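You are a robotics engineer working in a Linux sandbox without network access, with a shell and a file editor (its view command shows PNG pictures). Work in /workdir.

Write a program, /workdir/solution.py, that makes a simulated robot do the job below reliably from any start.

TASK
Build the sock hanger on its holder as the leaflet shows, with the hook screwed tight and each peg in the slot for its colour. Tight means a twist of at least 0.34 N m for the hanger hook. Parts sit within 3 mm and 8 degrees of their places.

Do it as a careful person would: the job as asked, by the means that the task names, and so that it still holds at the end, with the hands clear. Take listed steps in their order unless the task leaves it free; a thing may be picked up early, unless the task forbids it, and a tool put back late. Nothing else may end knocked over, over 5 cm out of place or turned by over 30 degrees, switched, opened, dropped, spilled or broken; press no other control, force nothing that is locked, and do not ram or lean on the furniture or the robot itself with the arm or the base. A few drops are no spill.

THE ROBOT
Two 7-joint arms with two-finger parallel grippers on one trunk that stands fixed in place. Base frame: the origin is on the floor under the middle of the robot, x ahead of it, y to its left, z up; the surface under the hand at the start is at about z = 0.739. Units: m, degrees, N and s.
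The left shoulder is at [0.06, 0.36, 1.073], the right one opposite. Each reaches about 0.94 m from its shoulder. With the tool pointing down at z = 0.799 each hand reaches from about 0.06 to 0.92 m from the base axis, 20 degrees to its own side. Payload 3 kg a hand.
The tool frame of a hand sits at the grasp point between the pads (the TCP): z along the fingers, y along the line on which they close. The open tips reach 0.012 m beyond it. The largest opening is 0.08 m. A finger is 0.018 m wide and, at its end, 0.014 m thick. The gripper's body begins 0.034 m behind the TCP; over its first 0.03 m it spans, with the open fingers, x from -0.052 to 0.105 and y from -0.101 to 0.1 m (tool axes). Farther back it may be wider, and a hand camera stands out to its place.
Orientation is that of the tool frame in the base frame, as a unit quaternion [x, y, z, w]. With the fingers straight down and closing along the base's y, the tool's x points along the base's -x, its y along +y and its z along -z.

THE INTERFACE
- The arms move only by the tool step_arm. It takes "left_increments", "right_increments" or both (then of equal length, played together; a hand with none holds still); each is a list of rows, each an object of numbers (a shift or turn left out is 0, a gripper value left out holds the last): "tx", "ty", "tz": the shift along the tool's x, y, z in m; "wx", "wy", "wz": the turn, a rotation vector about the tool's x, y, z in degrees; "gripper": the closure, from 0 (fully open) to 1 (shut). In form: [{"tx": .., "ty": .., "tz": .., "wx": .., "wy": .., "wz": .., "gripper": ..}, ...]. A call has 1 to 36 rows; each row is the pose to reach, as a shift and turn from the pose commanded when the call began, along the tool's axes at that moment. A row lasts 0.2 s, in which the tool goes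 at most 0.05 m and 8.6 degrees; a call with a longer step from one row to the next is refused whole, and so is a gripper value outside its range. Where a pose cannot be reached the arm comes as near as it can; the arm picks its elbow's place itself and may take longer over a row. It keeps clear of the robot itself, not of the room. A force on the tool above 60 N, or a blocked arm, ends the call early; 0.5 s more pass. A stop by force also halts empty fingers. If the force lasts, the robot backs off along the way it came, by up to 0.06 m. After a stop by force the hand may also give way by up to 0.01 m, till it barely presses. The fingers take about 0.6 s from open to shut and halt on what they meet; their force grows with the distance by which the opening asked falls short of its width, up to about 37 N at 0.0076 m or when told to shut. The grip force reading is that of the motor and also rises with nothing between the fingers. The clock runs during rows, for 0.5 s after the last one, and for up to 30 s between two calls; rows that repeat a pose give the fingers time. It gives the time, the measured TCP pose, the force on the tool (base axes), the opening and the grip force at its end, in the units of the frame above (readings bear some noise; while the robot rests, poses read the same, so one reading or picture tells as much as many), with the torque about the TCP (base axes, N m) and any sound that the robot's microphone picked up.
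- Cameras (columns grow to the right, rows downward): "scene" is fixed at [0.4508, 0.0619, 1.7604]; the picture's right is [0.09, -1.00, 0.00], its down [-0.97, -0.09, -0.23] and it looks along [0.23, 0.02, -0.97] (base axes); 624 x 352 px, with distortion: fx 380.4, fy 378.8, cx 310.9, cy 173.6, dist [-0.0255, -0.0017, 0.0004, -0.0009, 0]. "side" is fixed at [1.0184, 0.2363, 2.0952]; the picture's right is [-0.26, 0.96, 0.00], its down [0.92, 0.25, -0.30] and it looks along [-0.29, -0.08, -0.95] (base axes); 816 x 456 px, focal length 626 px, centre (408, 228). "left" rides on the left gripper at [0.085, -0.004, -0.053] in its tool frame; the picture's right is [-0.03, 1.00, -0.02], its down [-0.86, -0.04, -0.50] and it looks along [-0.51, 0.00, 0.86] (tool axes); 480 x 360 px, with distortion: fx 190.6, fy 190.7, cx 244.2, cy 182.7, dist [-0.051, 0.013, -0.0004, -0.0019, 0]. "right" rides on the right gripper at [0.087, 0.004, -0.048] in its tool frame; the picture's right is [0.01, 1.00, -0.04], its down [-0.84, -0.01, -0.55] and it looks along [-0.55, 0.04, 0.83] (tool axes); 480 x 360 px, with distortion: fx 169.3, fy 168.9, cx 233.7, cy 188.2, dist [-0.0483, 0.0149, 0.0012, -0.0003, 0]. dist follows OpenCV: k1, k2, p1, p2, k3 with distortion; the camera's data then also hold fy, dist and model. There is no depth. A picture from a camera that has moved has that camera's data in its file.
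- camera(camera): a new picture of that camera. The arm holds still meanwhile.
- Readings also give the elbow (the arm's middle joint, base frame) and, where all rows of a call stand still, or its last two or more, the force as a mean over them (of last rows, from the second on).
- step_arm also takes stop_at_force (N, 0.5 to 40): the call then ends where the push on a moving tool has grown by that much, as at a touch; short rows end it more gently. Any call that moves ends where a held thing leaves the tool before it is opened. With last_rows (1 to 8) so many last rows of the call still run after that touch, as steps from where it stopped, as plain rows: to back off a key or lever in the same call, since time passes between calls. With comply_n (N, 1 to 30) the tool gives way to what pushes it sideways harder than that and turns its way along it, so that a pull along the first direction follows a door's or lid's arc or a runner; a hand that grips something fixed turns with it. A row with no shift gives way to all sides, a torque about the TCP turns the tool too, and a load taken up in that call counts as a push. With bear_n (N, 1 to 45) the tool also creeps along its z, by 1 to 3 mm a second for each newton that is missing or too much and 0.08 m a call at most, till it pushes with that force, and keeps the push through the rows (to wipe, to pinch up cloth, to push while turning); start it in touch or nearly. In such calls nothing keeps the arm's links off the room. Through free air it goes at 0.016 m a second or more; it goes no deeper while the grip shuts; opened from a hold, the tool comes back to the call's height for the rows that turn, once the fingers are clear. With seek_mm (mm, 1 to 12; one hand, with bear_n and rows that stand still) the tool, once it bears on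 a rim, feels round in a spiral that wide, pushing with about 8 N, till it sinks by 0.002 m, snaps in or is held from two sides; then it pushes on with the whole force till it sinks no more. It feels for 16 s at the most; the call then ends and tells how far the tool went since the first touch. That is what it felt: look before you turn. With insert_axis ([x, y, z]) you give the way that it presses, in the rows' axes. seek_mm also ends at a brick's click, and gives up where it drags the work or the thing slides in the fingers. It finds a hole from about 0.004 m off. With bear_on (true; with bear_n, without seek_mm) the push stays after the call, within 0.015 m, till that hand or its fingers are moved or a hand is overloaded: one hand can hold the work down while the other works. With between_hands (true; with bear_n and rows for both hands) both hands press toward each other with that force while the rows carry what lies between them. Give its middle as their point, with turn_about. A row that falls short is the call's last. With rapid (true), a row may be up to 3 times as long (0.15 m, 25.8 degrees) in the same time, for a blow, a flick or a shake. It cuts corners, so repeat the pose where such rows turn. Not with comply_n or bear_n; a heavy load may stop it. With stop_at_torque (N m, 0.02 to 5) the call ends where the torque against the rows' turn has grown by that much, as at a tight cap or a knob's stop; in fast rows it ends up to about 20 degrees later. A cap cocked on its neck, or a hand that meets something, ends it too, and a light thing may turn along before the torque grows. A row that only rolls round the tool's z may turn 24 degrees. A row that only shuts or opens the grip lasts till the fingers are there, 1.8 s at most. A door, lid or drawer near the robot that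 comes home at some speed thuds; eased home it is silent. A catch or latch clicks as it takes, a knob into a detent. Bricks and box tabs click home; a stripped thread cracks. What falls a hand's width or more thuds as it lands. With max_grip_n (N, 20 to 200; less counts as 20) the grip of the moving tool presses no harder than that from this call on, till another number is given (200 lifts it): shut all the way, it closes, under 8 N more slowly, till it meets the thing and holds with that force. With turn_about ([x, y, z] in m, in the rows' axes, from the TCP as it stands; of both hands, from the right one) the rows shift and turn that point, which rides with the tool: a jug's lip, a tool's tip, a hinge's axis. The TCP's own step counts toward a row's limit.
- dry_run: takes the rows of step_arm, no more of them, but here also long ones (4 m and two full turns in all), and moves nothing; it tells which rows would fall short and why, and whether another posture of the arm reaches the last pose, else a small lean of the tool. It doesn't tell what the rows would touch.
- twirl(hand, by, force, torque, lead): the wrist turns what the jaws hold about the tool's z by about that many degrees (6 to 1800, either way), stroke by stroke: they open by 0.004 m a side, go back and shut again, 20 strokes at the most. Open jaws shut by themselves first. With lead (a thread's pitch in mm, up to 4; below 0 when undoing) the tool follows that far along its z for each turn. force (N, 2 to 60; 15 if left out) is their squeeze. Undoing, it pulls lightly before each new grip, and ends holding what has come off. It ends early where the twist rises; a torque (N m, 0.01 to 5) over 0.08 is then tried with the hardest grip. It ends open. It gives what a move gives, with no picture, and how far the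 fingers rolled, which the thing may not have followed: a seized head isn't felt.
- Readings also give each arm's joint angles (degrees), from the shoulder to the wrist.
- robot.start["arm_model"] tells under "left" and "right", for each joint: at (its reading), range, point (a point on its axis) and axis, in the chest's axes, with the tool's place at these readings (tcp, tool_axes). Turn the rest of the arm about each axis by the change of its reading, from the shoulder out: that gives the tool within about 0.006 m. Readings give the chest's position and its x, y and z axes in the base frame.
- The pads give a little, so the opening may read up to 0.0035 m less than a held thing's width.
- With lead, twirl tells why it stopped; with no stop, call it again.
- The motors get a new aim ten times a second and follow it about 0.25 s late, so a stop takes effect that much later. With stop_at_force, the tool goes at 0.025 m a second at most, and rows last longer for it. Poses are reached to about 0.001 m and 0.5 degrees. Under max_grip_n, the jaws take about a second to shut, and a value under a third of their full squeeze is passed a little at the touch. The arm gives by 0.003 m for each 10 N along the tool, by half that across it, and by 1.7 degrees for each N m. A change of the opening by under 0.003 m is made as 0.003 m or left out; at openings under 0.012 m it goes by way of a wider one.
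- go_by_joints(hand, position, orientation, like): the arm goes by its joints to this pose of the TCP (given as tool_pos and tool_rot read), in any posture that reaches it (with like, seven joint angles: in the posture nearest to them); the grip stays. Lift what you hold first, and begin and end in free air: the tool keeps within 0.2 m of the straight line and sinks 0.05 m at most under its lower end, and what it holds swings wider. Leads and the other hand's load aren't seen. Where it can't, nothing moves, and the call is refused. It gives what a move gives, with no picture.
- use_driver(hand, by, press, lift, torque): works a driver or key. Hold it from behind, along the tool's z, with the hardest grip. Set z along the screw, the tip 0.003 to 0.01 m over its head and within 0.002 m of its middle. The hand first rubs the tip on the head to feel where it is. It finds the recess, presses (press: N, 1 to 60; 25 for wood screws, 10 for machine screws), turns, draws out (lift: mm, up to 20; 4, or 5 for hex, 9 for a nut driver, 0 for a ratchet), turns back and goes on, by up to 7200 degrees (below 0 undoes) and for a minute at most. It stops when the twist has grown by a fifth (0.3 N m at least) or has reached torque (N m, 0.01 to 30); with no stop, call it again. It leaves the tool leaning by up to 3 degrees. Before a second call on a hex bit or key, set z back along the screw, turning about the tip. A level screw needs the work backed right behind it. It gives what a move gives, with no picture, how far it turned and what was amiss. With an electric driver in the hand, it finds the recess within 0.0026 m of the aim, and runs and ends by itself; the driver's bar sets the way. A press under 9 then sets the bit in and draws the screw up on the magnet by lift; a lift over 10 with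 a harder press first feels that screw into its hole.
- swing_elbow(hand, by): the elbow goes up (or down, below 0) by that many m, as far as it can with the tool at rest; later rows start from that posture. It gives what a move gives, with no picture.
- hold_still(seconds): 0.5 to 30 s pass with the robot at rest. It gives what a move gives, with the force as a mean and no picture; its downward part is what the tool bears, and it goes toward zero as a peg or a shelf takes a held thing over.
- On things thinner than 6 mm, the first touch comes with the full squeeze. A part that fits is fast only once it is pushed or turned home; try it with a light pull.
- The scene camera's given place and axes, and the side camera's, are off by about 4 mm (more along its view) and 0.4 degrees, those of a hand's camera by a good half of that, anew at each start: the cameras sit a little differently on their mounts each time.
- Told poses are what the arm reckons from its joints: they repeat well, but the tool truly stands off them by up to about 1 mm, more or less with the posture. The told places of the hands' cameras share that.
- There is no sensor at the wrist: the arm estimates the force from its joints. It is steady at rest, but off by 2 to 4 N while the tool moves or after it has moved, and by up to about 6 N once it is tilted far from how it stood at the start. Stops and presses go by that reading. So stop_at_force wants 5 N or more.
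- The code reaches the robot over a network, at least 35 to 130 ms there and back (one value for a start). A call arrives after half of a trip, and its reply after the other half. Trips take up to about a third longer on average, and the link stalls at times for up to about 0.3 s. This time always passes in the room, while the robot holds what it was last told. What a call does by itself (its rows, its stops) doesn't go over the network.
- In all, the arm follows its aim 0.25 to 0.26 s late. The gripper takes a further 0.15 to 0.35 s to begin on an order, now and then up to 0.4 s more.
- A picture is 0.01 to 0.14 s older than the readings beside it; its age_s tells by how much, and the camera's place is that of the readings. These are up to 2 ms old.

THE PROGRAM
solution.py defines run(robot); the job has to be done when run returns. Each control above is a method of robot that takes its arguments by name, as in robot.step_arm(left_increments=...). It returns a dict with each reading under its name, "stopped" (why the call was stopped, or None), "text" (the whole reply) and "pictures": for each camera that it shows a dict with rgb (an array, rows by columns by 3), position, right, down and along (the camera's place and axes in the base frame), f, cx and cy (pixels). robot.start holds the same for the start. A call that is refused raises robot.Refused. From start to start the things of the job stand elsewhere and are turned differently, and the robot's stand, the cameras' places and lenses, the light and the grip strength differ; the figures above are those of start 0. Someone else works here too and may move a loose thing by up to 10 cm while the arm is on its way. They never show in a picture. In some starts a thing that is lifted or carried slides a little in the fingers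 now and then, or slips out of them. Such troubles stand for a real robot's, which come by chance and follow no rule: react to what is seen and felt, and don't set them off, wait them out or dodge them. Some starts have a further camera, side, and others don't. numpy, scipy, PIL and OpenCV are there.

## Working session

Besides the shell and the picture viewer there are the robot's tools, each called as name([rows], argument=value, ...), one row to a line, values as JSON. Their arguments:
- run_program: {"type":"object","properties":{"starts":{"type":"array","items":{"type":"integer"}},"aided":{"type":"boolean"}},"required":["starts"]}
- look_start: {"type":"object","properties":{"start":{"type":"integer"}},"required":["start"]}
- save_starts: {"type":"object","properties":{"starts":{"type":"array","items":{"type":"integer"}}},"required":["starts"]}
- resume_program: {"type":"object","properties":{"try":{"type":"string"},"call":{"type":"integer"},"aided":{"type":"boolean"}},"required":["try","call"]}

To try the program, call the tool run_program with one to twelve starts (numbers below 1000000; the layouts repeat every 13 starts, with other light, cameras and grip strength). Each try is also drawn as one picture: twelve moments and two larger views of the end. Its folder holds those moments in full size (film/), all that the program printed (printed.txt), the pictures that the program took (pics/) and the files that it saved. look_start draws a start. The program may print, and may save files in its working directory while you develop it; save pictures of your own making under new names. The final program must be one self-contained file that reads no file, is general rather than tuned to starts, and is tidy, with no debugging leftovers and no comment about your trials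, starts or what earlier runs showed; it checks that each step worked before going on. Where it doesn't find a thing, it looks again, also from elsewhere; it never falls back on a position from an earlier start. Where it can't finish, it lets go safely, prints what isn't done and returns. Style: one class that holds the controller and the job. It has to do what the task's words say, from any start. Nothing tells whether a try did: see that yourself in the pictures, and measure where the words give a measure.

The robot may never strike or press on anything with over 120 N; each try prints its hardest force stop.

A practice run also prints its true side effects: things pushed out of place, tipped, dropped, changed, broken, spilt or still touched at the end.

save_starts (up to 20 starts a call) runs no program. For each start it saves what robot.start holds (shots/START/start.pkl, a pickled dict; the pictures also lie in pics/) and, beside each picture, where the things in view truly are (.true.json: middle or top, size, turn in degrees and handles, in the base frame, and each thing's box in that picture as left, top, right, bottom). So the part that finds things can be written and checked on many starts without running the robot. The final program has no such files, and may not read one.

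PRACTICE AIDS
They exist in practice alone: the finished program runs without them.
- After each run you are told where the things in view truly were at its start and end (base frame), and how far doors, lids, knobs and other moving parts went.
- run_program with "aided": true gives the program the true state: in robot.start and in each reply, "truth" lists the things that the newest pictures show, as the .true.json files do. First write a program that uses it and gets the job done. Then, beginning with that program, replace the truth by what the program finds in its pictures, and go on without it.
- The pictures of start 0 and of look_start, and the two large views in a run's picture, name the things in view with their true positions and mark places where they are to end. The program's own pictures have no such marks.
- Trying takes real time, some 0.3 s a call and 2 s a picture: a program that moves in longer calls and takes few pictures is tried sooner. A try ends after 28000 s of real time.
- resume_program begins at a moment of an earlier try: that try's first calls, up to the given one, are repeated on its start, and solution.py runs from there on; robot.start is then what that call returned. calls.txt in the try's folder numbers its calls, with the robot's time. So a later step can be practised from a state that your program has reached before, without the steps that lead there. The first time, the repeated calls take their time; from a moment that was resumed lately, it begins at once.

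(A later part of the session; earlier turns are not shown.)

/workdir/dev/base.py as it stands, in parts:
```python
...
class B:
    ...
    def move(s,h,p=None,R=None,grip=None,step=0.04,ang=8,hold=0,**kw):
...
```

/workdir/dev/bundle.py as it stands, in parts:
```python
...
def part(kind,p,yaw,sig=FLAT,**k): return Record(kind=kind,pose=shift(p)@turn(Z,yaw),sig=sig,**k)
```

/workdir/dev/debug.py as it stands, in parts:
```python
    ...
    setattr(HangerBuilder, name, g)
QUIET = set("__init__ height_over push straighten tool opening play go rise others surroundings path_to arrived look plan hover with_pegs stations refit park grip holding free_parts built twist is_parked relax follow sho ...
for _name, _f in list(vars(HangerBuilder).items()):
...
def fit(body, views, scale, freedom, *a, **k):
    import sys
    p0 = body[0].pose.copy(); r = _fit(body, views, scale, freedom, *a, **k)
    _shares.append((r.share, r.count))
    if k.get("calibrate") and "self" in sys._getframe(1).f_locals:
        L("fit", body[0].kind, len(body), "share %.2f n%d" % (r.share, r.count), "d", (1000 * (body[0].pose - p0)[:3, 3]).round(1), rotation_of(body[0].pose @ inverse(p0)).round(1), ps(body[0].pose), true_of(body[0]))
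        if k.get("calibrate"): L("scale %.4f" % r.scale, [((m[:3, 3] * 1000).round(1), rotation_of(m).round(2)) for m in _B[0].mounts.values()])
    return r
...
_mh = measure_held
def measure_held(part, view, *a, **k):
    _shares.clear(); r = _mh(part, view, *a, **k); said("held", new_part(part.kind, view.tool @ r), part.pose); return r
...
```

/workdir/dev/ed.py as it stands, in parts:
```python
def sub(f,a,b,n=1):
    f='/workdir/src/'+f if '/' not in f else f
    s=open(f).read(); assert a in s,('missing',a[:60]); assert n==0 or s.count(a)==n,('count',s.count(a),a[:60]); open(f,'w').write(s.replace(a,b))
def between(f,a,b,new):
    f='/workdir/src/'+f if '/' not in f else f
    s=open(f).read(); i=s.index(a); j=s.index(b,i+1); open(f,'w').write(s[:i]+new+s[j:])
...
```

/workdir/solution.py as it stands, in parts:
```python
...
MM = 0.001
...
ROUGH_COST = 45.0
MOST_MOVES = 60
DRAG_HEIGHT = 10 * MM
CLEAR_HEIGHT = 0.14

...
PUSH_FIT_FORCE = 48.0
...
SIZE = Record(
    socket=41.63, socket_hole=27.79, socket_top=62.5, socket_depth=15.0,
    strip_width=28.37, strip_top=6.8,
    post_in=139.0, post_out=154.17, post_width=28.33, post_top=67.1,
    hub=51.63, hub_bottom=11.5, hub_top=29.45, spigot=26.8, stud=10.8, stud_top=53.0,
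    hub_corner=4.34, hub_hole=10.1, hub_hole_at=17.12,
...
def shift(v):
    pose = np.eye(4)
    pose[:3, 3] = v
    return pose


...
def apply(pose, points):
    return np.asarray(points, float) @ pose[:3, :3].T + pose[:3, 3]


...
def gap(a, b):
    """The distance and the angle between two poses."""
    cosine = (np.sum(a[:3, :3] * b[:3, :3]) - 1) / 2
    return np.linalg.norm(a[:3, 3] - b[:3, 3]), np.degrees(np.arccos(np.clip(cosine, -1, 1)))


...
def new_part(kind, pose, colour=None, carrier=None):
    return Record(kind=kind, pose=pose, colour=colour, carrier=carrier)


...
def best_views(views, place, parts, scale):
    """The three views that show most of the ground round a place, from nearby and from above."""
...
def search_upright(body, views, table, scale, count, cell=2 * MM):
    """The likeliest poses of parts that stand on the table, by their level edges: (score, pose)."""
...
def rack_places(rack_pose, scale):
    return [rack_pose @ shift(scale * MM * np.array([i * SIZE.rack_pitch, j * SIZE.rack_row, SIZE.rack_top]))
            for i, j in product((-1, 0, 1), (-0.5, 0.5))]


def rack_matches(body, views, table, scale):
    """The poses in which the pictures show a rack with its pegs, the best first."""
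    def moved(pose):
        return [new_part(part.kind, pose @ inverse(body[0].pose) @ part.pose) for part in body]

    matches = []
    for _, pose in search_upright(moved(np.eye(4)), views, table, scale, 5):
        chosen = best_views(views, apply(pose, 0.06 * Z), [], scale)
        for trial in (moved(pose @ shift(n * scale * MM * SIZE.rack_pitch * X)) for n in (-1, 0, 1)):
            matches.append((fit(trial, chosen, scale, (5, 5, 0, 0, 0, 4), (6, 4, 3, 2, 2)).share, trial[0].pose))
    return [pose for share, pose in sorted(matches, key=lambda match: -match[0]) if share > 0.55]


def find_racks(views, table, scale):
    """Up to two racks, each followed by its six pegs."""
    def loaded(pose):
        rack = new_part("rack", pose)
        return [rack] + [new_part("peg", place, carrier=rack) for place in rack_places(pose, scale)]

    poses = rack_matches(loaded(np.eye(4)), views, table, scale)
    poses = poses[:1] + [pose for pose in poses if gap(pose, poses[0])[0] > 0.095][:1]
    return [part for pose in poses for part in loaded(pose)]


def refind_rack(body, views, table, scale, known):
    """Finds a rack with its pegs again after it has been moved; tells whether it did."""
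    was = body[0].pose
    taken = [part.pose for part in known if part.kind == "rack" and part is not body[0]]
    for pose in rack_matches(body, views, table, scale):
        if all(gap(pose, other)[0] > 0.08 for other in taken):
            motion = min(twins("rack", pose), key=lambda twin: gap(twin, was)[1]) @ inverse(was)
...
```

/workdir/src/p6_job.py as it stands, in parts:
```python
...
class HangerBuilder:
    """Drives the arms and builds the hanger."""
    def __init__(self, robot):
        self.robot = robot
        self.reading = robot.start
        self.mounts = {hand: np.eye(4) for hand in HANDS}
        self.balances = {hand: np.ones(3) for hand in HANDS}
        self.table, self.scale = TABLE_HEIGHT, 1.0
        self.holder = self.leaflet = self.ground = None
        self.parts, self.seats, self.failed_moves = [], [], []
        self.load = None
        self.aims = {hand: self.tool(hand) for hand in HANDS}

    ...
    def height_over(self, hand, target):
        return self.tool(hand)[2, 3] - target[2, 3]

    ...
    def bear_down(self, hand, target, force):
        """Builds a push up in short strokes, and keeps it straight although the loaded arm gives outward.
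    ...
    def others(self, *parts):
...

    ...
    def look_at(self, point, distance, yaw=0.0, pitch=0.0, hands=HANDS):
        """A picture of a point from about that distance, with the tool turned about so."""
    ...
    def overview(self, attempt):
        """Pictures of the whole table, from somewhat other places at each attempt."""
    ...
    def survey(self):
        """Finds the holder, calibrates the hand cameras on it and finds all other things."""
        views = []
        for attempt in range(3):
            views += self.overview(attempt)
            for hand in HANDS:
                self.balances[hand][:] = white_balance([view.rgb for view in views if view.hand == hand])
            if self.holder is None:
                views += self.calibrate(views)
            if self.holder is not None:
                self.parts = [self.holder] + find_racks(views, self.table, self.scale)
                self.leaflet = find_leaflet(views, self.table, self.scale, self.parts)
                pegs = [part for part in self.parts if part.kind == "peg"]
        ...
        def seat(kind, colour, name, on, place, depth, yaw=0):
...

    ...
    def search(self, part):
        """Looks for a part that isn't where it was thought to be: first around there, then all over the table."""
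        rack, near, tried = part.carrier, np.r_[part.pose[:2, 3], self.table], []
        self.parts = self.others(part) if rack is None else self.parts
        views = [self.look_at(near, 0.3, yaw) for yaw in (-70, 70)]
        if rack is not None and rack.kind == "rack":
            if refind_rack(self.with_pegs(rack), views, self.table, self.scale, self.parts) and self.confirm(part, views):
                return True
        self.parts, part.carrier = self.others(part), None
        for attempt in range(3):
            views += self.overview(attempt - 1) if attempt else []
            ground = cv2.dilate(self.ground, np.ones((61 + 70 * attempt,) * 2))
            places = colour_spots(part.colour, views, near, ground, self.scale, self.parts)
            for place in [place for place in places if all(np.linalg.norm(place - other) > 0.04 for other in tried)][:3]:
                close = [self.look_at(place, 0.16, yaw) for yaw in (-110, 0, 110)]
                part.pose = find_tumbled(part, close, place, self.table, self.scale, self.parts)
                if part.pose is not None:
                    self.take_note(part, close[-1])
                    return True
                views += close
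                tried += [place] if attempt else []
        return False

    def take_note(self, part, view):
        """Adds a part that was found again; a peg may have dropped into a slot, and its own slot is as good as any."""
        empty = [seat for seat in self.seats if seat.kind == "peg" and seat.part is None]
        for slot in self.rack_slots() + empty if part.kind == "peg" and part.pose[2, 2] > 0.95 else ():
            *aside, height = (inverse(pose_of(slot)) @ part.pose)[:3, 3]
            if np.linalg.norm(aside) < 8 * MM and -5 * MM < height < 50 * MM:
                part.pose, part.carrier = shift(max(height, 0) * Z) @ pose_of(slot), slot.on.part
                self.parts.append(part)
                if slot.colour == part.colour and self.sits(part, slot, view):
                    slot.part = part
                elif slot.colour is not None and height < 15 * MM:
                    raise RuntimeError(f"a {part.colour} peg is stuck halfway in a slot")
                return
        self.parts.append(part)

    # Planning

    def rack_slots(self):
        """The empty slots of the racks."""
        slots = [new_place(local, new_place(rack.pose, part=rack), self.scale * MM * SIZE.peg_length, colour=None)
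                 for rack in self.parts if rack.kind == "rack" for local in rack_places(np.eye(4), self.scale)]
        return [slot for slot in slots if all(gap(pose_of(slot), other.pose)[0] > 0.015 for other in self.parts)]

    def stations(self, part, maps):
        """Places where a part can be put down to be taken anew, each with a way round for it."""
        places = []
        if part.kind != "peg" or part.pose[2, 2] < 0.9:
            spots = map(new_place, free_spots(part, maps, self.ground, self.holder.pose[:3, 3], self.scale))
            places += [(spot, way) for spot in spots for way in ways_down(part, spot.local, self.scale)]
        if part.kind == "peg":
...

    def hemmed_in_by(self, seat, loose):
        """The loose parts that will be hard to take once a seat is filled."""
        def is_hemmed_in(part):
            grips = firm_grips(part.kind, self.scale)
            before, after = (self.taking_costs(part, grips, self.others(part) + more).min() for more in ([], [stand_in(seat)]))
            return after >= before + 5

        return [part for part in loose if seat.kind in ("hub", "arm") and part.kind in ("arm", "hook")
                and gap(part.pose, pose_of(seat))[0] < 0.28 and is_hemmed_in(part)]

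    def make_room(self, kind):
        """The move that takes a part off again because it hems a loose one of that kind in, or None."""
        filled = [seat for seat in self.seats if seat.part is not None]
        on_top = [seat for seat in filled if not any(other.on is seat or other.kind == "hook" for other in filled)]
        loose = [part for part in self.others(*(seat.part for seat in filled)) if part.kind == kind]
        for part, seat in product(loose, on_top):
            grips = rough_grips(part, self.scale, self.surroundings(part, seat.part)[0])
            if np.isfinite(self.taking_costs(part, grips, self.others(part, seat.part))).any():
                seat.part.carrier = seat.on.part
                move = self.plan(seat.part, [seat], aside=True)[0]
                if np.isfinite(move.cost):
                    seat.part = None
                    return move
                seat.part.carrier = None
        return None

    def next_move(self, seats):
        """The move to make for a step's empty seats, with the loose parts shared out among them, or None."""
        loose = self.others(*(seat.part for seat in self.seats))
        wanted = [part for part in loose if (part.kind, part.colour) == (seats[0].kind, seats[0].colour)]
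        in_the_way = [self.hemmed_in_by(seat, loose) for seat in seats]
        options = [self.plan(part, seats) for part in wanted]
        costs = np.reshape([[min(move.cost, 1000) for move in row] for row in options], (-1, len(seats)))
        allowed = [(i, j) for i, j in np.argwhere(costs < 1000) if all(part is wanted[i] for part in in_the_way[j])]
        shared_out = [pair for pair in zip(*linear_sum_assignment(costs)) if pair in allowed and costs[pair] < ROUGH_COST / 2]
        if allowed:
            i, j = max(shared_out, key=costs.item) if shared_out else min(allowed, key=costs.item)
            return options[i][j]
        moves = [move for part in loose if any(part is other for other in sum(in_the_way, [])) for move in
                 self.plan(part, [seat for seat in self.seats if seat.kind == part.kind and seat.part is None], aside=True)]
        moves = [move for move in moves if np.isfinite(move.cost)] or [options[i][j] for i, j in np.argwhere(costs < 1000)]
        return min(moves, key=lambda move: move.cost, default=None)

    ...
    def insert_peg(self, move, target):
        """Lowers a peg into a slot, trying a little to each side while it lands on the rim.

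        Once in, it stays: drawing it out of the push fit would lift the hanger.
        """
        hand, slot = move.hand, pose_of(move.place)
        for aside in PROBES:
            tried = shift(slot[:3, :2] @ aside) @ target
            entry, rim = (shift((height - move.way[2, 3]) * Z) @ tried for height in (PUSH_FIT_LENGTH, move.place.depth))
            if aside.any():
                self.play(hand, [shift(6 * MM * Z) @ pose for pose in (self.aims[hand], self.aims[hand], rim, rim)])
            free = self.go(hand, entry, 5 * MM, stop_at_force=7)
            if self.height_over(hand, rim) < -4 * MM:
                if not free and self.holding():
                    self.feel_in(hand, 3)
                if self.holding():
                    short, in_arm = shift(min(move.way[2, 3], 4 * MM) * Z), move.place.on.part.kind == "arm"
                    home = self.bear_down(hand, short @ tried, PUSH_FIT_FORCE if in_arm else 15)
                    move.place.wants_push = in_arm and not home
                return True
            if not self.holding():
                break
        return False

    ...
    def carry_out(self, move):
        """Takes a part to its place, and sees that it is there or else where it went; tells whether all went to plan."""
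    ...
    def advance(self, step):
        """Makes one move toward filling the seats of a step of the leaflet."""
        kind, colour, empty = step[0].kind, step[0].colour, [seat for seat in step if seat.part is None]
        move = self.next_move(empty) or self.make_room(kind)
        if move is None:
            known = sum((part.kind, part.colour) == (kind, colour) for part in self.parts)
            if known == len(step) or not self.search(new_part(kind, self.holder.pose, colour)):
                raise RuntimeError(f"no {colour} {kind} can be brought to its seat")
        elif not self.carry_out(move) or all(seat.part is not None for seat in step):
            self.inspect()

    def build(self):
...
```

```bash
cd /workdir; python - <<'EOF'
import glob,re,numpy as np
R=[]
for f in sorted(glob.glob('runs/0[23]*/log.txt')):
    if f<'runs/025': continue
    L=open(f).read().split('\n')
    for n,l in enumerate(L):
        if '=height_in_place' in l and 'refit peg' in L[n-1]:
            m=re.search(r'refit peg (\S+) n(\d+)',L[n-1]); t=re.search(r'TRUE d\[([^]]*)\]',L[n-1])
            R.append((float(m[1]),int(m[2]),np.abs(np.array(t[1].split(),float)).max() if t else -1,float(l.split()[1])*1000,f.split('/')[1],n))
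R.sort(); print(len(R))
for r in R[:14]: print(r)
print([r for r in R if r[2]>3])
print(np.percentile([r[1] for r in R],[0,1,5,50]))
EOF
```

```text
640
(0.56, 25, np.float64(0.4), -0.3056, '032_start64', 1854)
(0.56, 25, np.float64(0.8), 0.3771, '026_start34', 1765)
(0.56, 25, np.float64(0.9), -0.036860000000000004, '025_start34', 1551)
(0.56, 25, np.float64(0.9), -0.02466, '030_start37', 1750)
(0.56, 25, np.float64(1.2), 0.33359999999999995, '029_start34', 1921)
(0.56, 25, np.float64(1.3), 0.3211, '030_start34', 1580)
(0.56, 35, np.float64(1.7), 2.241, '025_start17', 1165)
(0.56, 44, np.float64(6.6), 23.12, '025_start17', 937)
(0.56, 47, np.float64(0.6), 2.392, '032_start59', 1667)
(0.57, 27, np.float64(3.7), 2.8960000000000004, '029_start37', 1732)
(0.57, 39, np.float64(0.5), -0.1542, '025_start34', 1319)
(0.58, 29, np.float64(47.3), 0.7900999999999999, '032_start59', 1356)
(0.58, 46, np.float64(2.4), 14.48, '025_start34', 874)
(0.58, 49, np.float64(24.0), -0.05116, '025_start34', 1442)
[(0.56, 44, np.float64(6.6), 23.12, '025_start17', 937), (0.57, 27, np.float64(3.7), 2.8960000000000004, '029_start37', 1732), (0.58, 29, np.float64(47.3), 0.7900999999999999, '032_start59', 1356), (0.58, 49, np.float64(24.0), -0.05116, '025_start34', 1442), (0.62, 47, np.float64(7.6), 7.934, '025_start17', 838), (0.63, 44, np.float64(27.1), 0.1573, '028_start30', 1367), (0.63, 51, np.float64(25.8), 0.8135, '025_start17', 1439), (0.64, 36, np.float64(26.5), 0.1848, '025_start27', 1347), (0.67, 30, np.float64(21.7), -0.3994, '025_start31', 1335), (0.67, 42, np.float64(26.0), 4.382, '025_start17', 1415), (0.67, 44, np.float64(25.3), 0.166, '025_start30', 1415), (0.68, 32, np.float64(25.3), -0.23120000000000002, '026_start29', 1523), (0.68, 47, np.float64(4.1), 3.264, '032_start63', 1385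), (0.69, 31, np.float64(24.6), -0.37579999999999997, '029_start10', 1919), (0.69, 31, np.float64(24.8), 0.1242, '028_start39', 1287), (0.7, 30, np.float64(52.7), -0.4697, '025_start30', 1284), (0.7, 31, np.float64(52.9), -0.9386000000000001, '028_start30', 1215), (0.7, 32, np.float64(25.2), -0.1015, '032_start59', 2103), (0.7, 33, np.float64(24.1), -0.2942, '029_start3', 1639), (0.7, 33, np.float64(24.5), 0.4652, '025_start29', 1565), (0.71, 30, np.float64(10.1), 12.030000000000001, '026_start25', 1374), (0.71, 32, np.float64(25.3), -0.3005, '032_start64', 1792), (0.71, 35, np.float64(24.2), -0.13019999999999998, '032_start66', 1791), (0.72, 50, np.float64(4.3), 6.655, '025_start24', 1107), (0.72, 60, np.float64(26.7), 4.087000000000001, '026_start17', 1256), (0.73, 33, np.float64(25.2), -0.2218, '032_start65', 1486), (0.73, 33, np.float64(25.8), 0.0934, '030_start7', 1616), (0.73, 40, np.float64(26.0), -0.5243, '030_start1', 1488), (0.74, 42, np.float64(23.7), 0.02707, '029_start1', 1725), (0.74, 51, np.float64(26.1), 0.03924, '028_start17', 1523), (0.76, 34, np.float64(23.3), -0.1761, '030_start10', 1884), (0.76, 35, np.float64(27.5), -0.0837, '026_start25', 1542), (0.77, 49, np.float64(24.7), -0.3136, '029_start34', 1793), (0.8, 36, np.float64(22.8), -0.44480000000000003, '028_start24', 1466), (0.8, 36, np.float64(24.0), -0.6135, '030_start2', 2151), (0.82, 23, np.float64(25.4), -1.526, '025_start25', 1221), (0.82, 37, np.float64(26.1), -0.35090000000000005, '030_start12', 2054), (0.83, 52, np.float64(24.9), -0.3142, '030_start34', 1453), (0.83, 68, np.float64(23.4), -0.1542, '029_start37', 1637), (0.84, 37, np.float64(53.0), -0.3392, '030_start4', 1452), (0.84, 37, np.float64(53.4), -0.2139, '028_start17', 1369), (0.84, 38, np.float64(25.6), -0.1625, '026_start0', 1305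), (0.84, 68, np.float64(25.6), 0.185, '030_start4', 1614), (0.84, 69, np.float64(21.3), -0.1315, '028_start37', 1343), (0.85, 39, np.float64(25.8), -0.060050000000000006, '028_start0', 1346), (0.85, 70, np.float64(23.0), -0.397, '030_start37', 1688), (0.86, 48, np.float64(26.3), -0.2942, '028_start34', 1559), (0.87, 39, np.float64(25.2), -0.1289, '025_start12', 1469), (0.87, 39, np.float64(25.3), -0.07914, '028_start33', 1511), (0.88, 38, np.float64(23.2), 0.5938, '030_start5', 1526), (0.89, 40, np.float64(24.2), 0.31629999999999997, '026_start22', 1441), (0.89, 41, np.float64(25.3), 0.5274, '028_start22', 1732), (0.91, 41, np.float64(25.4), -0.053149999999999996, '025_start0', 1218), (0.93, 42, np.float64(24.6), 0.2369, '028_start32', 1269), (0.93, 42, np.float64(25.9), -0.06956000000000001, '026_start12', 1429), (0.94, 77, np.float64(24.0), 0.2104, '025_start24', 1304), (0.94, 80, np.float64(25.2), -0.06423, '026_start34', 1632), (0.95, 79, np.float64(27.0), -0.4365, '026_start17', 1290), (0.95, 81, np.float64(24.9), -0.4542, '030_start6', 1472), (0.96, 81, np.float64(22.9), -0.2088, '029_start37', 1670)]
[17. 25. 31. 59.]
```

```bash
cd /workdir; cat > tmp/e.py <<'EOF'
exec(open('/workdir/dev/ed.py').read())
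between(F,'def rack_matches','def measure_held','''def find_racks(views, table, scale):
    """Up to two racks, each followed by its six pegs."""
    def loaded(pose):
        rack = new_part("rack", pose)
        return [rack] + [new_part("peg", place, carrier=rack) for place in rack_places(pose, scale)]

    matches = []
    for _, pose in search_upright(loaded(np.eye(4)), views, table, scale, 5):
        chosen = best_views(views, apply(pose, 0.06 * Z), [], scale)
        for trial in (loaded(pose @ shift(n * scale * MM * SIZE.rack_pitch * X)) for n in (-1, 0, 1)):
            matches.append((fit(trial, chosen, scale, (5, 5, 0, 0, 0, 4), (6, 4, 3, 2, 2)).share, trial[0].pose))
    poses = [pose for share, pose in sorted(matches, key=lambda match: -match[0]) if share > 0.55]
    poses = poses[:1] + [pose for pose in poses if gap(pose, poses[0])[0] > 0.095][:1]
    return [part for pose in poses for part in loaded(pose)]


''')
between(J,'        rack, near, tried = part.carrier','        for attempt in range(3):\n            views += self.overview(attempt - 1)','''        near, tried = np.r_[part.pose[:2, 3], self.table], []
        self.parts, part.carrier = self.others(part), None
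        views = [self.look_at(near, 0.3, yaw) for yaw in (-70, 70)]
''')
sub(J,'''        empty = [seat for seat in self.seats if seat.kind == "peg" and seat.part is None]
''','''        self.parts = [other for other in self.parts if other.kind != "peg" or gap(other.pose, part.pose)[0] > 8 * MM]
        empty = [seat for seat in self.seats if seat.kind == "peg" and seat.part is None]
''')
sub(J,'''                    home = self.bear_down(hand, short @ tried, PUSH_FIT_FORCE if in_arm else 15)
                    move.place.wants_push = in_arm and not home
''','''                    firm = self.bear_down(hand, short @ tried, PUSH_FIT_FORCE if in_arm else 15)
                    move.place.wants_push = in_arm and not (firm and self.height_over(hand, tried) < 4 * MM)
''')
between(J,'        if move is None:\n            known = sum','        elif not self.carry_out(move)','''        if move is None:
            loose = self.loose_parts(kind, colour)
            doubtful = loose[0] if len(loose) >= len(empty) else new_part(kind, self.holder.pose, colour)
            self.dead_ends += 1
            if self.dead_ends > MOST_DEAD_ENDS or not self.search(doubtful):
                raise RuntimeError(f"no {colour} {kind} can be brought to its seat")
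''')
sub(J,'self.next_move(empty) or self.make_room(kind)','self.next_move(empty) or self.make_room(self.loose_parts(kind, colour))')
sub(J,'''    def make_room(self, kind):
        """The move that takes a part off again because it hems a loose one of that kind in, or None."""''','''    def make_room(self, loose):
        """The move that takes a part off again because it hems one of the loose ones in, or None."""''')
sub(J,'''        loose = [part for part in self.others(*(seat.part for seat in filled)) if part.kind == kind]
''','')
sub(J,'''        loose = self.others(*(seat.part for seat in self.seats))
        wanted = [part for part in loose if (part.kind, part.colour) == (seats[0].kind, seats[0].colour)]
        in_the_way = [self.hemmed_in_by(seat, loose) for seat in seats]
''','''        wanted = self.loose_parts(seats[0].kind, seats[0].colour)
        in_the_way = [self.hemmed_in_by(seat) for seat in seats]
''')
sub(J,'def hemmed_in_by(self, seat, loose):','def hemmed_in_by(self, seat):')
sub(J,'''        return [part for part in loose if seat.kind in ("hub", "arm") and part.kind in ("arm", "hook")
                and gap''','''        return [part for part in self.loose_parts("arm") + self.loose_parts("hook")
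                if seat.kind in ("hub", "arm") and gap''')
sub(J,'''        moves = [move for part in loose if any(part is other for other in sum(in_the_way, [])) for move in
''','''        moves = [move for part in self.parts if any(part is other for other in sum(in_the_way, [])) for move in
''')
sub(J,'''    # Planning

''','''    # Planning

    def loose_parts(self, kind, colour=None):
        return [part for part in self.others(*(seat.part for seat in self.seats))
                if part.kind == kind and colour in (None, part.colour)]

''')
sub(J,'''        self.load = None
        self.aims =''','''        self.load, self.dead_ends = None, 0
        self.aims =''')
sub(G,'MOST_MOVES = 60\n','MOST_MOVES = 60\nMOST_DEAD_ENDS = 4\n')
sub('/workdir/dev/debug.py','QUIET = set("__init__','QUIET = set("loose_parts __init__')
EOF
python tmp/e.py; cat > dev/early.py <<'EOF'

_adv = HangerBuilder.advance
def advance(self, step):
    if step[0].kind == STOP_AT: raise RuntimeError("early")
    _adv(self, step)
HangerBuilder.advance = advance
_print = print
def print(*a, **k):
    _print(*([x[:70] for x in a] if not k else a), **k)
EOF
(cat src/p*.py dev/debug.py dev/drop.py dev/early.py; echo 'SEED=0; STOP_AT="hook"; DROP={"arm":0.75}') > solution.py; python -c "import solution"; grep -n "def advance" -A16 src/p6_job.py; rm -f log.txt
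```

```text
760:    def advance(self, step):
761-        """Makes one move toward filling the seats of a step of the leaflet."""
762-        kind, colour, empty = step[0].kind, step[0].colour, [seat for seat in step if seat.part is None]
763-        move = self.next_move(empty) or self.make_room(self.loose_parts(kind, colour))
764-        if move is None:
765-            loose = self.loose_parts(kind, colour)
766-            doubtful = loose[0] if len(loose) >= len(empty) else new_part(kind, self.holder.pose, colour)
767-            self.dead_ends += 1
768-            if self.dead_ends > MOST_DEAD_ENDS or not self.search(doubtful):
769-                raise RuntimeError(f"no {colour} {kind} can be brought to its seat")
770-        elif not self.carry_out(move) or all(seat.part is not None for seat in step):
771-            self.inspect()
772-
773-    def build(self):
774-        self.survey()
775-        steps = self.lay_out(self.read_leaflet())
776-        self.seats = sum(steps, [])
```

run_program(starts=[68,69,70,71,72,73,74,75,76,88], aided=true)

```text
start 68: the program ran to its end; ended at 720 s after 329 calls; force stops 0; side effects: none; picture: runs/033_start68/film.png
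truly, at the start (base frame, m): hanger hub middle [0.835, 0.515, 0.758], turned -158.0 degrees; hanger arm middle [0.884, 0.251, 0.742], turned -165.0 degrees; hanger arm middle [0.635, 0.142, 0.742], turned 175.0 degrees; hanger arm middle [0.669, 0.292, 0.742], turned 12.0 degrees; hanger arm middle [0.784, 0.345, 0.742], turned -76.0 degrees; hanger peg middle [0.603, -0.166, 0.78], turned 74.0 degrees; hanger peg middle [0.624, -0.265, 0.78], turned 74.0 degrees; hanger peg middle [0.804, -0.192, 0.78], turned 59.0 degrees; hanger peg middle [0.636, -0.222, 0.78], turned 74.0 degrees; hanger peg middle [0.781, -0.23, 0.78], turned -119.0 degrees; hanger peg middle [0.591, -0.209, 0.78], turned 74.0 degrees; hanger peg middle [0.828, -0.153, 0.78], turned 59.0 degrees; hanger peg middle [0.821, -0.255, 0.78], turned 59.0 degrees; hanger peg middle [0.648, -0.178, 0.78], turned 74.0 degrees; hanger peg middle [0.868, -0.178, 0.78], turned 59.0 degrees; hanger peg middle [0.578, -0.252, 0.78], turned 74.0 degrees
truly, at the end (base frame, m): hanger hub middle [0.719, 0.074, 0.811], turned 134.0 degrees; hanger arm middle [0.663, 0.136, 0.812], turned 131.0 degrees; hanger arm middle [0.78, 0.132, 0.812], turned 44.0 degrees; hanger arm middle [0.659, 0.015, 0.812], turned -136.0 degrees; hanger arm middle [0.777, 0.012, 0.812], turned -47.0 degrees; hanger peg middle [0.603, -0.166, 0.78], turned 74.0 degrees; hanger peg middle [0.624, -0.265, 0.78], turned 74.0 degrees; hanger peg middle [0.804, -0.192, 0.78], turned 59.0 degrees; hanger peg middle [0.636, -0.222, 0.78], turned 74.0 degrees; hanger peg middle [0.781, -0.23, 0.78], turned -119.0 degrees; hanger peg middle [0.591, -0.209, 0.78], turned 74.0 degrees; hanger peg middle [0.828, -0.153, 0.78], turned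 59.0 degrees; hanger peg middle [0.821, -0.255, 0.78], turned 59.0 degrees; hanger peg middle [0.648, -0.178, 0.78], turned 74.0 degrees; hanger peg middle [0.868, -0.178, 0.78], turned 59.0 degrees; hanger peg middle [0.578, -0.252, 0.78], turned 74.0 degrees
The hanger isn't finished: early. Parts not in place: hook, yellow peg

start 69: the program ran to its end; ended at 356 s after 180 calls; force stops 0; side effects: none; picture: runs/033_start69/film.png
truly, at the start (base frame, m): hanger hub middle [0.623, 0.379, 0.761], turned 153.0 degrees; hanger arm middle [0.55, 0.267, 0.746], turned 84.0 degrees; hanger arm middle [0.728, 0.228, 0.746], turned -125.0 degrees; hanger arm middle [0.766, 0.1, 0.746], turned -83.0 degrees; hanger arm middle [0.819, 0.314, 0.746], turned -85.0 degrees; hanger peg middle [0.662, -0.227, 0.782], turned 78.0 degrees; hanger peg middle [0.688, -0.323, 0.782], turned -105.0 degrees; hanger peg middle [0.811, -0.234, 0.782], turned 75.0 degrees; hanger peg middle [0.707, -0.237, 0.782], turned -99.0 degrees; hanger peg middle [0.822, -0.192, 0.782], turned 75.0 degrees; hanger peg middle [0.653, -0.27, 0.782], turned 78.0 degrees; hanger peg middle [0.834, -0.149, 0.782], turned 75.0 degrees; hanger peg middle [0.866, -0.204, 0.782], turned 75.0 degrees; hanger peg middle [0.697, -0.28, 0.782], turned 78.0 degrees; hanger peg middle [0.878, -0.161, 0.782], turned 75.0 degrees; hanger peg middle [0.643, -0.313, 0.782], turned 78.0 degrees
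truly, at the end (base frame, m): hanger hub middle [0.731, 0.031, 0.813], turned -130.0 degrees; hanger arm middle [0.668, 0.084, 0.814], turned 140.0 degrees; hanger arm middle [0.678, -0.033, 0.814], turned -129.0 degrees; hanger arm middle [0.794, -0.022, 0.814], turned -40.0 degrees; hanger arm middle [0.783, 0.094, 0.814], turned 50.0 degrees; hanger peg middle [0.662, -0.227, 0.782], turned 78.0 degrees; hanger peg middle [0.688, -0.323, 0.782], turned -105.0 degrees; hanger peg middle [0.811, -0.234, 0.782], turned 75.0 degrees; hanger peg middle [0.707, -0.237, 0.782], turned -99.0 degrees; hanger peg middle [0.822, -0.192, 0.782], turned 75.0 degrees; hanger peg middle [0.653, -0.27, 0.782], turned 78.0 degrees; hanger peg middle [0.834, -0.149, 0.782], turned 75.0 degrees; hanger peg middle [0.866, -0.204, 0.782], turned 75.0 degrees; hanger peg middle [0.697, -0.28, 0.782], turned 78.0 degrees; hanger peg middle [0.878, -0.161, 0.782], turned 75.0 degrees; hanger peg middle [0.643, -0.313, 0.782], turned 78.0 degrees
The hanger isn't finished: early. Parts not in place: hook, yellow peg

start 70: the program ran to its end; ended at 948 s after 375 calls; force stops 0; side effects: none; picture: runs/033_start70/film.png
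truly, at the start (base frame, m): hanger hub middle [0.625, 0.166, 0.772], turned -43.0 degrees; hanger arm middle [0.65, 0.345, 0.758], turned 62.0 degrees; hanger arm middle [0.822, 0.326, 0.758], turned -178.0 degrees; hanger arm middle [0.742, 0.128, 0.758], turned -79.0 degrees; hanger arm middle [0.788, 0.279, 0.758], turned 0.0 degrees; hanger peg middle [0.656, -0.166, 0.793], turned -95.0 degrees; hanger peg middle [0.693, -0.255, 0.793], turned 85.0 degrees; hanger peg middle [0.824, -0.264, 0.793], turned 99.0 degrees; hanger peg middle [0.701, -0.17, 0.793], turned 87.0 degrees; hanger peg middle [0.787, -0.313, 0.793], turned 99.0 degrees; hanger peg middle [0.652, -0.208, 0.793], turned 85.0 degrees; hanger peg middle [0.781, -0.271, 0.793], turned 99.0 degrees; hanger peg middle [0.831, -0.306, 0.793], turned -80.0 degrees; hanger peg middle [0.697, -0.213, 0.793], turned 85.0 degrees; hanger peg middle [0.774, -0.229, 0.793], turned 99.0 degrees; hanger peg middle [0.648, -0.251, 0.793], turned 85.0 degrees
truly, at the end (base frame, m): hanger hub middle [0.742, 0.002, 0.822], turned -47.0 degrees; hanger arm middle [0.688, 0.059, 0.824], turned 133.0 degrees; hanger arm middle [0.8, 0.056, 0.824], turned 44.0 degrees; hanger arm middle [0.822, 0.024, 0.762], turned -126.0 degrees; hanger arm middle [0.684, -0.052, 0.824], turned -137.0 degrees; hanger peg middle [0.656, -0.166, 0.793], turned -95.0 degrees; hanger peg middle [0.693, -0.255, 0.793], turned 85.0 degrees; hanger peg middle [0.824, -0.264, 0.793], turned 99.0 degrees; hanger peg middle [0.701, -0.17, 0.793], turned 87.0 degrees; hanger peg middle [0.787, -0.313, 0.793], turned 99.0 degrees; hanger peg middle [0.652, -0.208, 0.793], turned 85.0 degrees; hanger peg middle [0.781, -0.271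, 0.793], turned 99.0 degrees; hanger peg middle [0.831, -0.306, 0.793], turned -80.0 degrees; hanger peg middle [0.697, -0.213, 0.793], turned 85.0 degrees; hanger peg middle [0.774, -0.229, 0.793], turned 99.0 degrees; hanger peg middle [0.648, -0.251, 0.793], turned 85.0 degrees
The hanger isn't finished: no white arm can be brought to its seat. Pa

start 71: the program ran to its end; ended at 989 s after 426 calls; force stops 0; side effects: sh arm1 on the floor; picture: runs/033_start71/film.png
truly, at the start (base frame, m): hanger hub middle [0.789, 0.07, 0.761], turned -96.0 degrees; hanger arm middle [0.563, 0.302, 0.746], turned 97.0 degrees; hanger arm middle [0.849, 0.296, 0.746], turned 70.0 degrees; hanger arm middle [0.678, 0.07, 0.746], turned -134.0 degrees; hanger arm middle [0.726, 0.225, 0.746], turned -76.0 degrees; hanger peg middle [0.587, -0.16, 0.783], turned 91.0 degrees; hanger peg middle [0.635, -0.204, 0.783], turned 91.0 degrees; hanger peg middle [0.811, -0.263, 0.783], turned 131.0 degrees; hanger peg middle [0.588, -0.205, 0.783], turned 91.0 degrees; hanger peg middle [0.782, -0.229, 0.783], turned 131.0 degrees; hanger peg middle [0.587, -0.115, 0.783], turned 91.0 degrees; hanger peg middle [0.752, -0.195, 0.783], turned 131.0 degrees; hanger peg middle [0.847, -0.233, 0.783], turned 131.0 degrees; hanger peg middle [0.634, -0.159, 0.783], turned 91.0 degrees; hanger peg middle [0.788, -0.165, 0.783], turned 131.0 degrees; hanger peg middle [0.634, -0.114, 0.783], turned 91.0 degrees
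truly, at the end (base frame, m): hanger hub middle [0.719, 0.064, 0.814], turned -45.0 degrees; hanger arm middle [0.471, 0.322, 0.005], turned -137.0 degrees; hanger arm middle [0.658, 0.122, 0.815], turned 136.0 degrees; hanger arm middle [0.78, 0.007, 0.815], turned -43.0 degrees; hanger arm middle [0.779, 0.123, 0.815], turned 45.0 degrees; hanger peg middle [0.587, -0.16, 0.783], turned 91.0 degrees; hanger peg middle [0.635, -0.204, 0.783], turned 91.0 degrees; hanger peg middle [0.811, -0.263, 0.783], turned 131.0 degrees; hanger peg middle [0.588, -0.205, 0.783], turned 91.0 degrees; hanger peg middle [0.782, -0.229, 0.783], turned 131.0 degrees; hanger peg middle [0.587, -0.115, 0.783], turned 91.0 degrees; hanger peg middle [0.752, -0.195, 0.783], turned 131.0 degrees; hanger peg middle [0.847, -0.233, 0.783], turned 131.0 degrees; hanger peg middle [0.634, -0.159, 0.783], turned 91.0 degrees; hanger peg middle [0.788, -0.165, 0.783], turned 131.0 degrees; hanger peg middle [0.634, -0.114, 0.783], turned 91.0 degrees
The hanger isn't finished: no white arm can be brought to its seat. Pa

start 72: the program ran to its end; ended at 1203 s after 526 calls; force stops 0; side effects: sh arm2 was dropped, not set down; picture: runs/033_start72/film.png
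truly, at the start (base frame, m): hanger hub middle [0.537, 0.441, 0.758], turned -81.0 degrees; hanger arm middle [0.792, 0.353, 0.744], turned -4.0 degrees; hanger arm middle [0.716, 0.425, 0.744], turned 21.0 degrees; hanger arm middle [0.641, 0.146, 0.744], turned 40.0 degrees; hanger arm middle [0.871, 0.477, 0.744], turned -28.0 degrees; hanger peg middle [0.616, -0.078, 0.779], turned 108.0 degrees; hanger peg middle [0.643, -0.16, 0.779], turned 108.0 degrees; hanger peg middle [0.773, -0.113, 0.779], turned 92.0 degrees; hanger peg middle [0.672, -0.105, 0.779], turned 108.0 degrees; hanger peg middle [0.776, -0.156, 0.779], turned 94.0 degrees; hanger peg middle [0.629, -0.119, 0.779], turned 108.0 degrees; hanger peg middle [0.818, -0.11, 0.779], turned -87.0 degrees; hanger peg middle [0.77, -0.07, 0.779], turned 95.0 degrees; hanger peg middle [0.686, -0.146, 0.779], turned 108.0 degrees; hanger peg middle [0.815, -0.067, 0.779], turned -88.0 degrees; hanger peg middle [0.659, -0.064, 0.779], turned 108.0 degrees
truly, at the end (base frame, m): hanger hub middle [0.741, 0.116, 0.809], turned -129.0 degrees; hanger arm middle [0.804, 0.066, 0.81], turned -39.0 degrees; hanger arm middle [0.718, 0.4, 0.744], turned 12.0 degrees; hanger arm middle [0.678, 0.166, 0.81], turned 142.0 degrees; hanger arm middle [0.792, 0.18, 0.81], turned 52.0 degrees; hanger peg middle [0.616, -0.078, 0.779], turned 108.0 degrees; hanger peg middle [0.643, -0.16, 0.779], turned 108.0 degrees; hanger peg middle [0.773, -0.113, 0.779], turned 92.0 degrees; hanger peg middle [0.672, -0.105, 0.779], turned 108.0 degrees; hanger peg middle [0.776, -0.156, 0.779], turned 94.0 degrees; hanger peg middle [0.629, -0.119, 0.779], turned 108.0 degrees; hanger peg middle [0.818, -0.11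, 0.779], turned -87.0 degrees; hanger peg middle [0.77, -0.07, 0.779], turned 95.0 degrees; hanger peg middle [0.686, -0.146, 0.779], turned 108.0 degrees; hanger peg middle [0.815, -0.067, 0.779], turned -88.0 degrees; hanger peg middle [0.659, -0.064, 0.779], turned 108.0 degrees
The hanger isn't finished: no white arm can be brought to its seat. Pa

start 73: the program ran to its end; ended at 1428 s after 622 calls; force stops 0; side effects: none; picture: runs/033_start73/film.png
truly, at the start (base frame, m): hanger hub middle [0.654, 0.255, 0.775], turned -6.0 degrees; hanger arm middle [0.545, 0.13, 0.76], turned 96.0 degrees; hanger arm middle [0.575, 0.397, 0.76], turned -35.0 degrees; hanger arm middle [0.844, 0.493, 0.76], turned -129.0 degrees; hanger arm middle [0.819, 0.221, 0.76], turned -140.0 degrees; hanger peg middle [0.651, -0.129, 0.796], turned 105.0 degrees; hanger peg middle [0.695, -0.118, 0.796], turned 105.0 degrees; hanger peg middle [0.789, -0.058, 0.796], turned 89.0 degrees; hanger peg middle [0.673, -0.034, 0.796], turned 105.0 degrees; hanger peg middle [0.788, -0.102, 0.796], turned 89.0 degrees; hanger peg middle [0.684, -0.076, 0.796], turned 105.0 degrees; hanger peg middle [0.834, -0.016, 0.796], turned 89.0 degrees; hanger peg middle [0.833, -0.102, 0.796], turned 89.0 degrees; hanger peg middle [0.64, -0.087, 0.796], turned -73.0 degrees; hanger peg middle [0.789, -0.015, 0.796], turned 89.0 degrees; hanger peg middle [0.629, -0.046, 0.796], turned 105.0 degrees
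truly, at the end (base frame, m): hanger hub middle [0.702, 0.162, 0.826], turned -39.0 degrees; hanger arm middle [0.765, 0.111, 0.827], turned -39.0 degrees; hanger arm middle [0.64, 0.213, 0.827], turned 141.0 degrees; hanger arm middle [0.652, 0.099, 0.827], turned -129.0 degrees; hanger arm middle [0.753, 0.225, 0.827], turned 51.0 degrees; hanger peg middle [0.651, -0.129, 0.796], turned 105.0 degrees; hanger peg middle [0.695, -0.118, 0.796], turned 105.0 degrees; hanger peg middle [0.789, -0.058, 0.796], turned 89.0 degrees; hanger peg middle [0.673, -0.034, 0.796], turned 105.0 degrees; hanger peg middle [0.788, -0.102, 0.796], turned 89.0 degrees; hanger peg middle [0.684, -0.076, 0.796], turned 105.0 degrees; hanger peg middle [0.834, -0.016, 0.796], turned 89.0 degrees; hanger peg middle [0.833, -0.102, 0.796], turned 89.0 degrees; hanger peg middle [0.64, -0.087, 0.796], turned -73.0 degrees; hanger peg middle [0.789, -0.015, 0.796], turned 89.0 degrees; hanger peg middle [0.629, -0.046, 0.796], turned 105.0 degrees
The hanger isn't finished: early. Parts not in place: hook, yellow peg

start 74: the program ran to its end; ended at 947 s after 419 calls; force stops 0; side effects: none; picture: runs/033_start74/film.png
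truly, at the start (base frame, m): hanger hub middle [0.9, 0.151, 0.756], turned 5.0 degrees; hanger arm middle [0.772, 0.18, 0.742], turned -43.0 degrees; hanger arm middle [0.605, -0.141, 0.742], turned 42.0 degrees; hanger arm middle [0.859, -0.046, 0.742], turned -89.0 degrees; hanger arm middle [0.752, -0.178, 0.742], turned 65.0 degrees; hanger peg middle [0.563, -0.265, 0.777], turned 94.0 degrees; hanger peg middle [0.613, -0.348, 0.777], turned -85.0 degrees; hanger peg middle [0.803, -0.385, 0.777], turned 80.0 degrees; hanger peg middle [0.608, -0.263, 0.777], turned 93.0 degrees; hanger peg middle [0.81, -0.343, 0.777], turned -102.0 degrees; hanger peg middle [0.566, -0.308, 0.777], turned 94.0 degrees; hanger peg middle [0.862, -0.309, 0.777], turned 80.0 degrees; hanger peg middle [0.854, -0.351, 0.777], turned 80.0 degrees; hanger peg middle [0.61, -0.305, 0.777], turned 94.0 degrees; hanger peg middle [0.847, -0.393, 0.777], turned 80.0 degrees; hanger peg middle [0.569, -0.351, 0.777], turned 94.0 degrees
truly, at the end (base frame, m): hanger hub middle [0.702, -0.099, 0.806], turned 39.0 degrees; hanger arm middle [0.765, -0.048, 0.808], turned 39.0 degrees; hanger arm middle [0.639, -0.15, 0.815], turned -141.0 degrees; hanger arm middle [0.652, -0.037, 0.808], turned 129.0 degrees; hanger arm middle [0.753, -0.16, 0.808], turned -51.0 degrees; hanger peg middle [0.563, -0.265, 0.777], turned 94.0 degrees; hanger peg middle [0.613, -0.348, 0.777], turned -85.0 degrees; hanger peg middle [0.803, -0.385, 0.777], turned 80.0 degrees; hanger peg middle [0.608, -0.263, 0.777], turned 93.0 degrees; hanger peg middle [0.81, -0.343, 0.777], turned -102.0 degrees; hanger peg middle [0.566, -0.308, 0.777], turned 94.0 degrees; hanger peg middle [0.862, -0.309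, 0.777], turned 80.0 degrees; hanger peg middle [0.854, -0.351, 0.777], turned 80.0 degrees; hanger peg middle [0.61, -0.305, 0.777], turned 94.0 degrees; hanger peg middle [0.847, -0.393, 0.777], turned 80.0 degrees; hanger peg middle [0.569, -0.351, 0.777], turned 94.0 degrees
The hanger isn't finished: early. Parts not in place: hook, yellow peg

start 75: the program ran to its end; ended at 690 s after 318 calls; force stops 0; side effects: none; picture: runs/033_start75/film.png
truly, at the start (base frame, m): hanger hub middle [0.759, 0.237, 0.773], turned 10.0 degrees; hanger arm middle [0.634, 0.24, 0.758], turned 73.0 degrees; hanger arm middle [0.918, 0.14, 0.758], turned 96.0 degrees; hanger arm middle [0.622, 0.109, 0.758], turned 176.0 degrees; hanger arm middle [0.834, 0.042, 0.758], turned -32.0 degrees; hanger peg middle [0.624, -0.279, 0.794], turned -97.0 degrees; hanger peg middle [0.621, -0.323, 0.794], turned 86.0 degrees; hanger peg middle [0.766, -0.317, 0.794], turned 60.0 degrees; hanger peg middle [0.67, -0.282, 0.794], turned 86.0 degrees; hanger peg middle [0.788, -0.279, 0.794], turned 60.0 degrees; hanger peg middle [0.664, -0.37, 0.794], turned 86.0 degrees; hanger peg middle [0.81, -0.241, 0.794], turned 60.0 degrees; hanger peg middle [0.85, -0.264, 0.794], turned 60.0 degrees; hanger peg middle [0.667, -0.326, 0.794], turned 86.0 degrees; hanger peg middle [0.806, -0.34, 0.794], turned 60.0 degrees; hanger peg middle [0.618, -0.367, 0.794], turned 89.0 degrees
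truly, at the end (base frame, m): hanger hub middle [0.733, -0.033, 0.825], turned 42.0 degrees; hanger arm middle [0.678, 0.029, 0.826], turned 131.0 degrees; hanger arm middle [0.671, -0.087, 0.826], turned -139.0 degrees; hanger arm middle [0.788, -0.094, 0.826], turned -48.0 degrees; hanger arm middle [0.793, 0.024, 0.826], turned 44.0 degrees; hanger peg middle [0.624, -0.279, 0.794], turned -97.0 degrees; hanger peg middle [0.621, -0.323, 0.794], turned 86.0 degrees; hanger peg middle [0.766, -0.317, 0.794], turned 60.0 degrees; hanger peg middle [0.67, -0.282, 0.794], turned 86.0 degrees; hanger peg middle [0.788, -0.279, 0.794], turned 60.0 degrees; hanger peg middle [0.664, -0.37, 0.794], turned 86.0 degrees; hanger peg middle [0.81, -0.241, 0.794], turned 60.0 degrees; hanger peg middle [0.85, -0.264, 0.794], turned 60.0 degrees; hanger peg middle [0.667, -0.326, 0.794], turned 86.0 degrees; hanger peg middle [0.806, -0.34, 0.794], turned 60.0 degrees; hanger peg middle [0.618, -0.367, 0.794], turned 89.0 degrees
The hanger isn't finished: early. Parts not in place: hook, yellow peg

start 76: the program ran to its end; ended at 599 s after 281 calls; force stops 0; side effects: none; picture: runs/033_start76/film.png
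truly, at the start (base frame, m): hanger hub middle [0.889, 0.288, 0.766], turned 89.0 degrees; hanger arm middle [0.684, -0.069, 0.751], turned 44.0 degrees; hanger arm middle [0.688, 0.132, 0.751], turned -95.0 degrees; hanger arm middle [0.871, -0.064, 0.751], turned 18.0 degrees; hanger arm middle [0.588, 0.045, 0.751], turned -90.0 degrees; hanger peg middle [0.593, -0.258, 0.787], turned 74.0 degrees; hanger peg middle [0.625, -0.312, 0.787], turned 74.0 degrees; hanger peg middle [0.815, -0.384, 0.787], turned 59.0 degrees; hanger peg middle [0.637, -0.27, 0.787], turned 74.0 degrees; hanger peg middle [0.754, -0.398, 0.787], turned 59.0 degrees; hanger peg middle [0.581, -0.299, 0.787], turned 74.0 degrees; hanger peg middle [0.798, -0.323, 0.787], turned 59.0 degrees; hanger peg middle [0.776, -0.36, 0.787], turned 59.0 degrees; hanger peg middle [0.613, -0.354, 0.787], turned 74.0 degrees; hanger peg middle [0.793, -0.421, 0.787], turned 59.0 degrees; hanger peg middle [0.569, -0.341, 0.787], turned 74.0 degrees
truly, at the end (base frame, m): hanger hub middle [0.729, -0.073, 0.817], turned 43.0 degrees; hanger arm middle [0.784, -0.133, 0.818], turned -48.0 degrees; hanger arm middle [0.674, -0.012, 0.818], turned 132.0 degrees; hanger arm middle [0.788, -0.018, 0.818], turned 43.0 degrees; hanger arm middle [0.669, -0.128, 0.818], turned -138.0 degrees; hanger peg middle [0.593, -0.258, 0.787], turned 74.0 degrees; hanger peg middle [0.625, -0.312, 0.787], turned 74.0 degrees; hanger peg middle [0.815, -0.384, 0.787], turned 59.0 degrees; hanger peg middle [0.637, -0.27, 0.787], turned 74.0 degrees; hanger peg middle [0.754, -0.398, 0.787], turned 59.0 degrees; hanger peg middle [0.581, -0.299, 0.787], turned 74.0 degrees; hanger peg middle [0.798, -0.323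, 0.787], turned 59.0 degrees; hanger peg middle [0.776, -0.36, 0.787], turned 59.0 degrees; hanger peg middle [0.613, -0.354, 0.787], turned 74.0 degrees; hanger peg middle [0.793, -0.421, 0.787], turned 59.0 degrees; hanger peg middle [0.569, -0.341, 0.787], turned 74.0 degrees
The hanger isn't finished: early. Parts not in place: hook, yellow peg

start 88: the program ran to its end; ended at 1157 s after 451 calls; force stops 0; side effects: sh arm3 on the floor; picture: runs/033_start88/film.png
truly, at the start (base frame, m): hanger hub middle [0.759, 0.237, 0.773], turned 10.0 degrees; hanger arm middle [0.634, 0.24, 0.758], turned 73.0 degrees; hanger arm middle [0.918, 0.14, 0.758], turned 96.0 degrees; hanger arm middle [0.622, 0.111, 0.758], turned 177.0 degrees; hanger arm middle [0.834, 0.042, 0.758], turned -32.0 degrees; hanger peg middle [0.624, -0.279, 0.794], turned -97.0 degrees; hanger peg middle [0.621, -0.323, 0.794], turned 86.0 degrees; hanger peg middle [0.766, -0.317, 0.794], turned 60.0 degrees; hanger peg middle [0.67, -0.282, 0.794], turned 86.0 degrees; hanger peg middle [0.788, -0.279, 0.794], turned 60.0 degrees; hanger peg middle [0.664, -0.37, 0.794], turned 86.0 degrees; hanger peg middle [0.81, -0.241, 0.794], turned 60.0 degrees; hanger peg middle [0.85, -0.264, 0.794], turned 60.0 degrees; hanger peg middle [0.667, -0.326, 0.794], turned 86.0 degrees; hanger peg middle [0.806, -0.34, 0.794], turned 60.0 degrees; hanger peg middle [0.618, -0.367, 0.794], turned 89.0 degrees
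truly, at the end (base frame, m): 
The hanger isn't finished: no white arm can be brought to its seat. Pa
```

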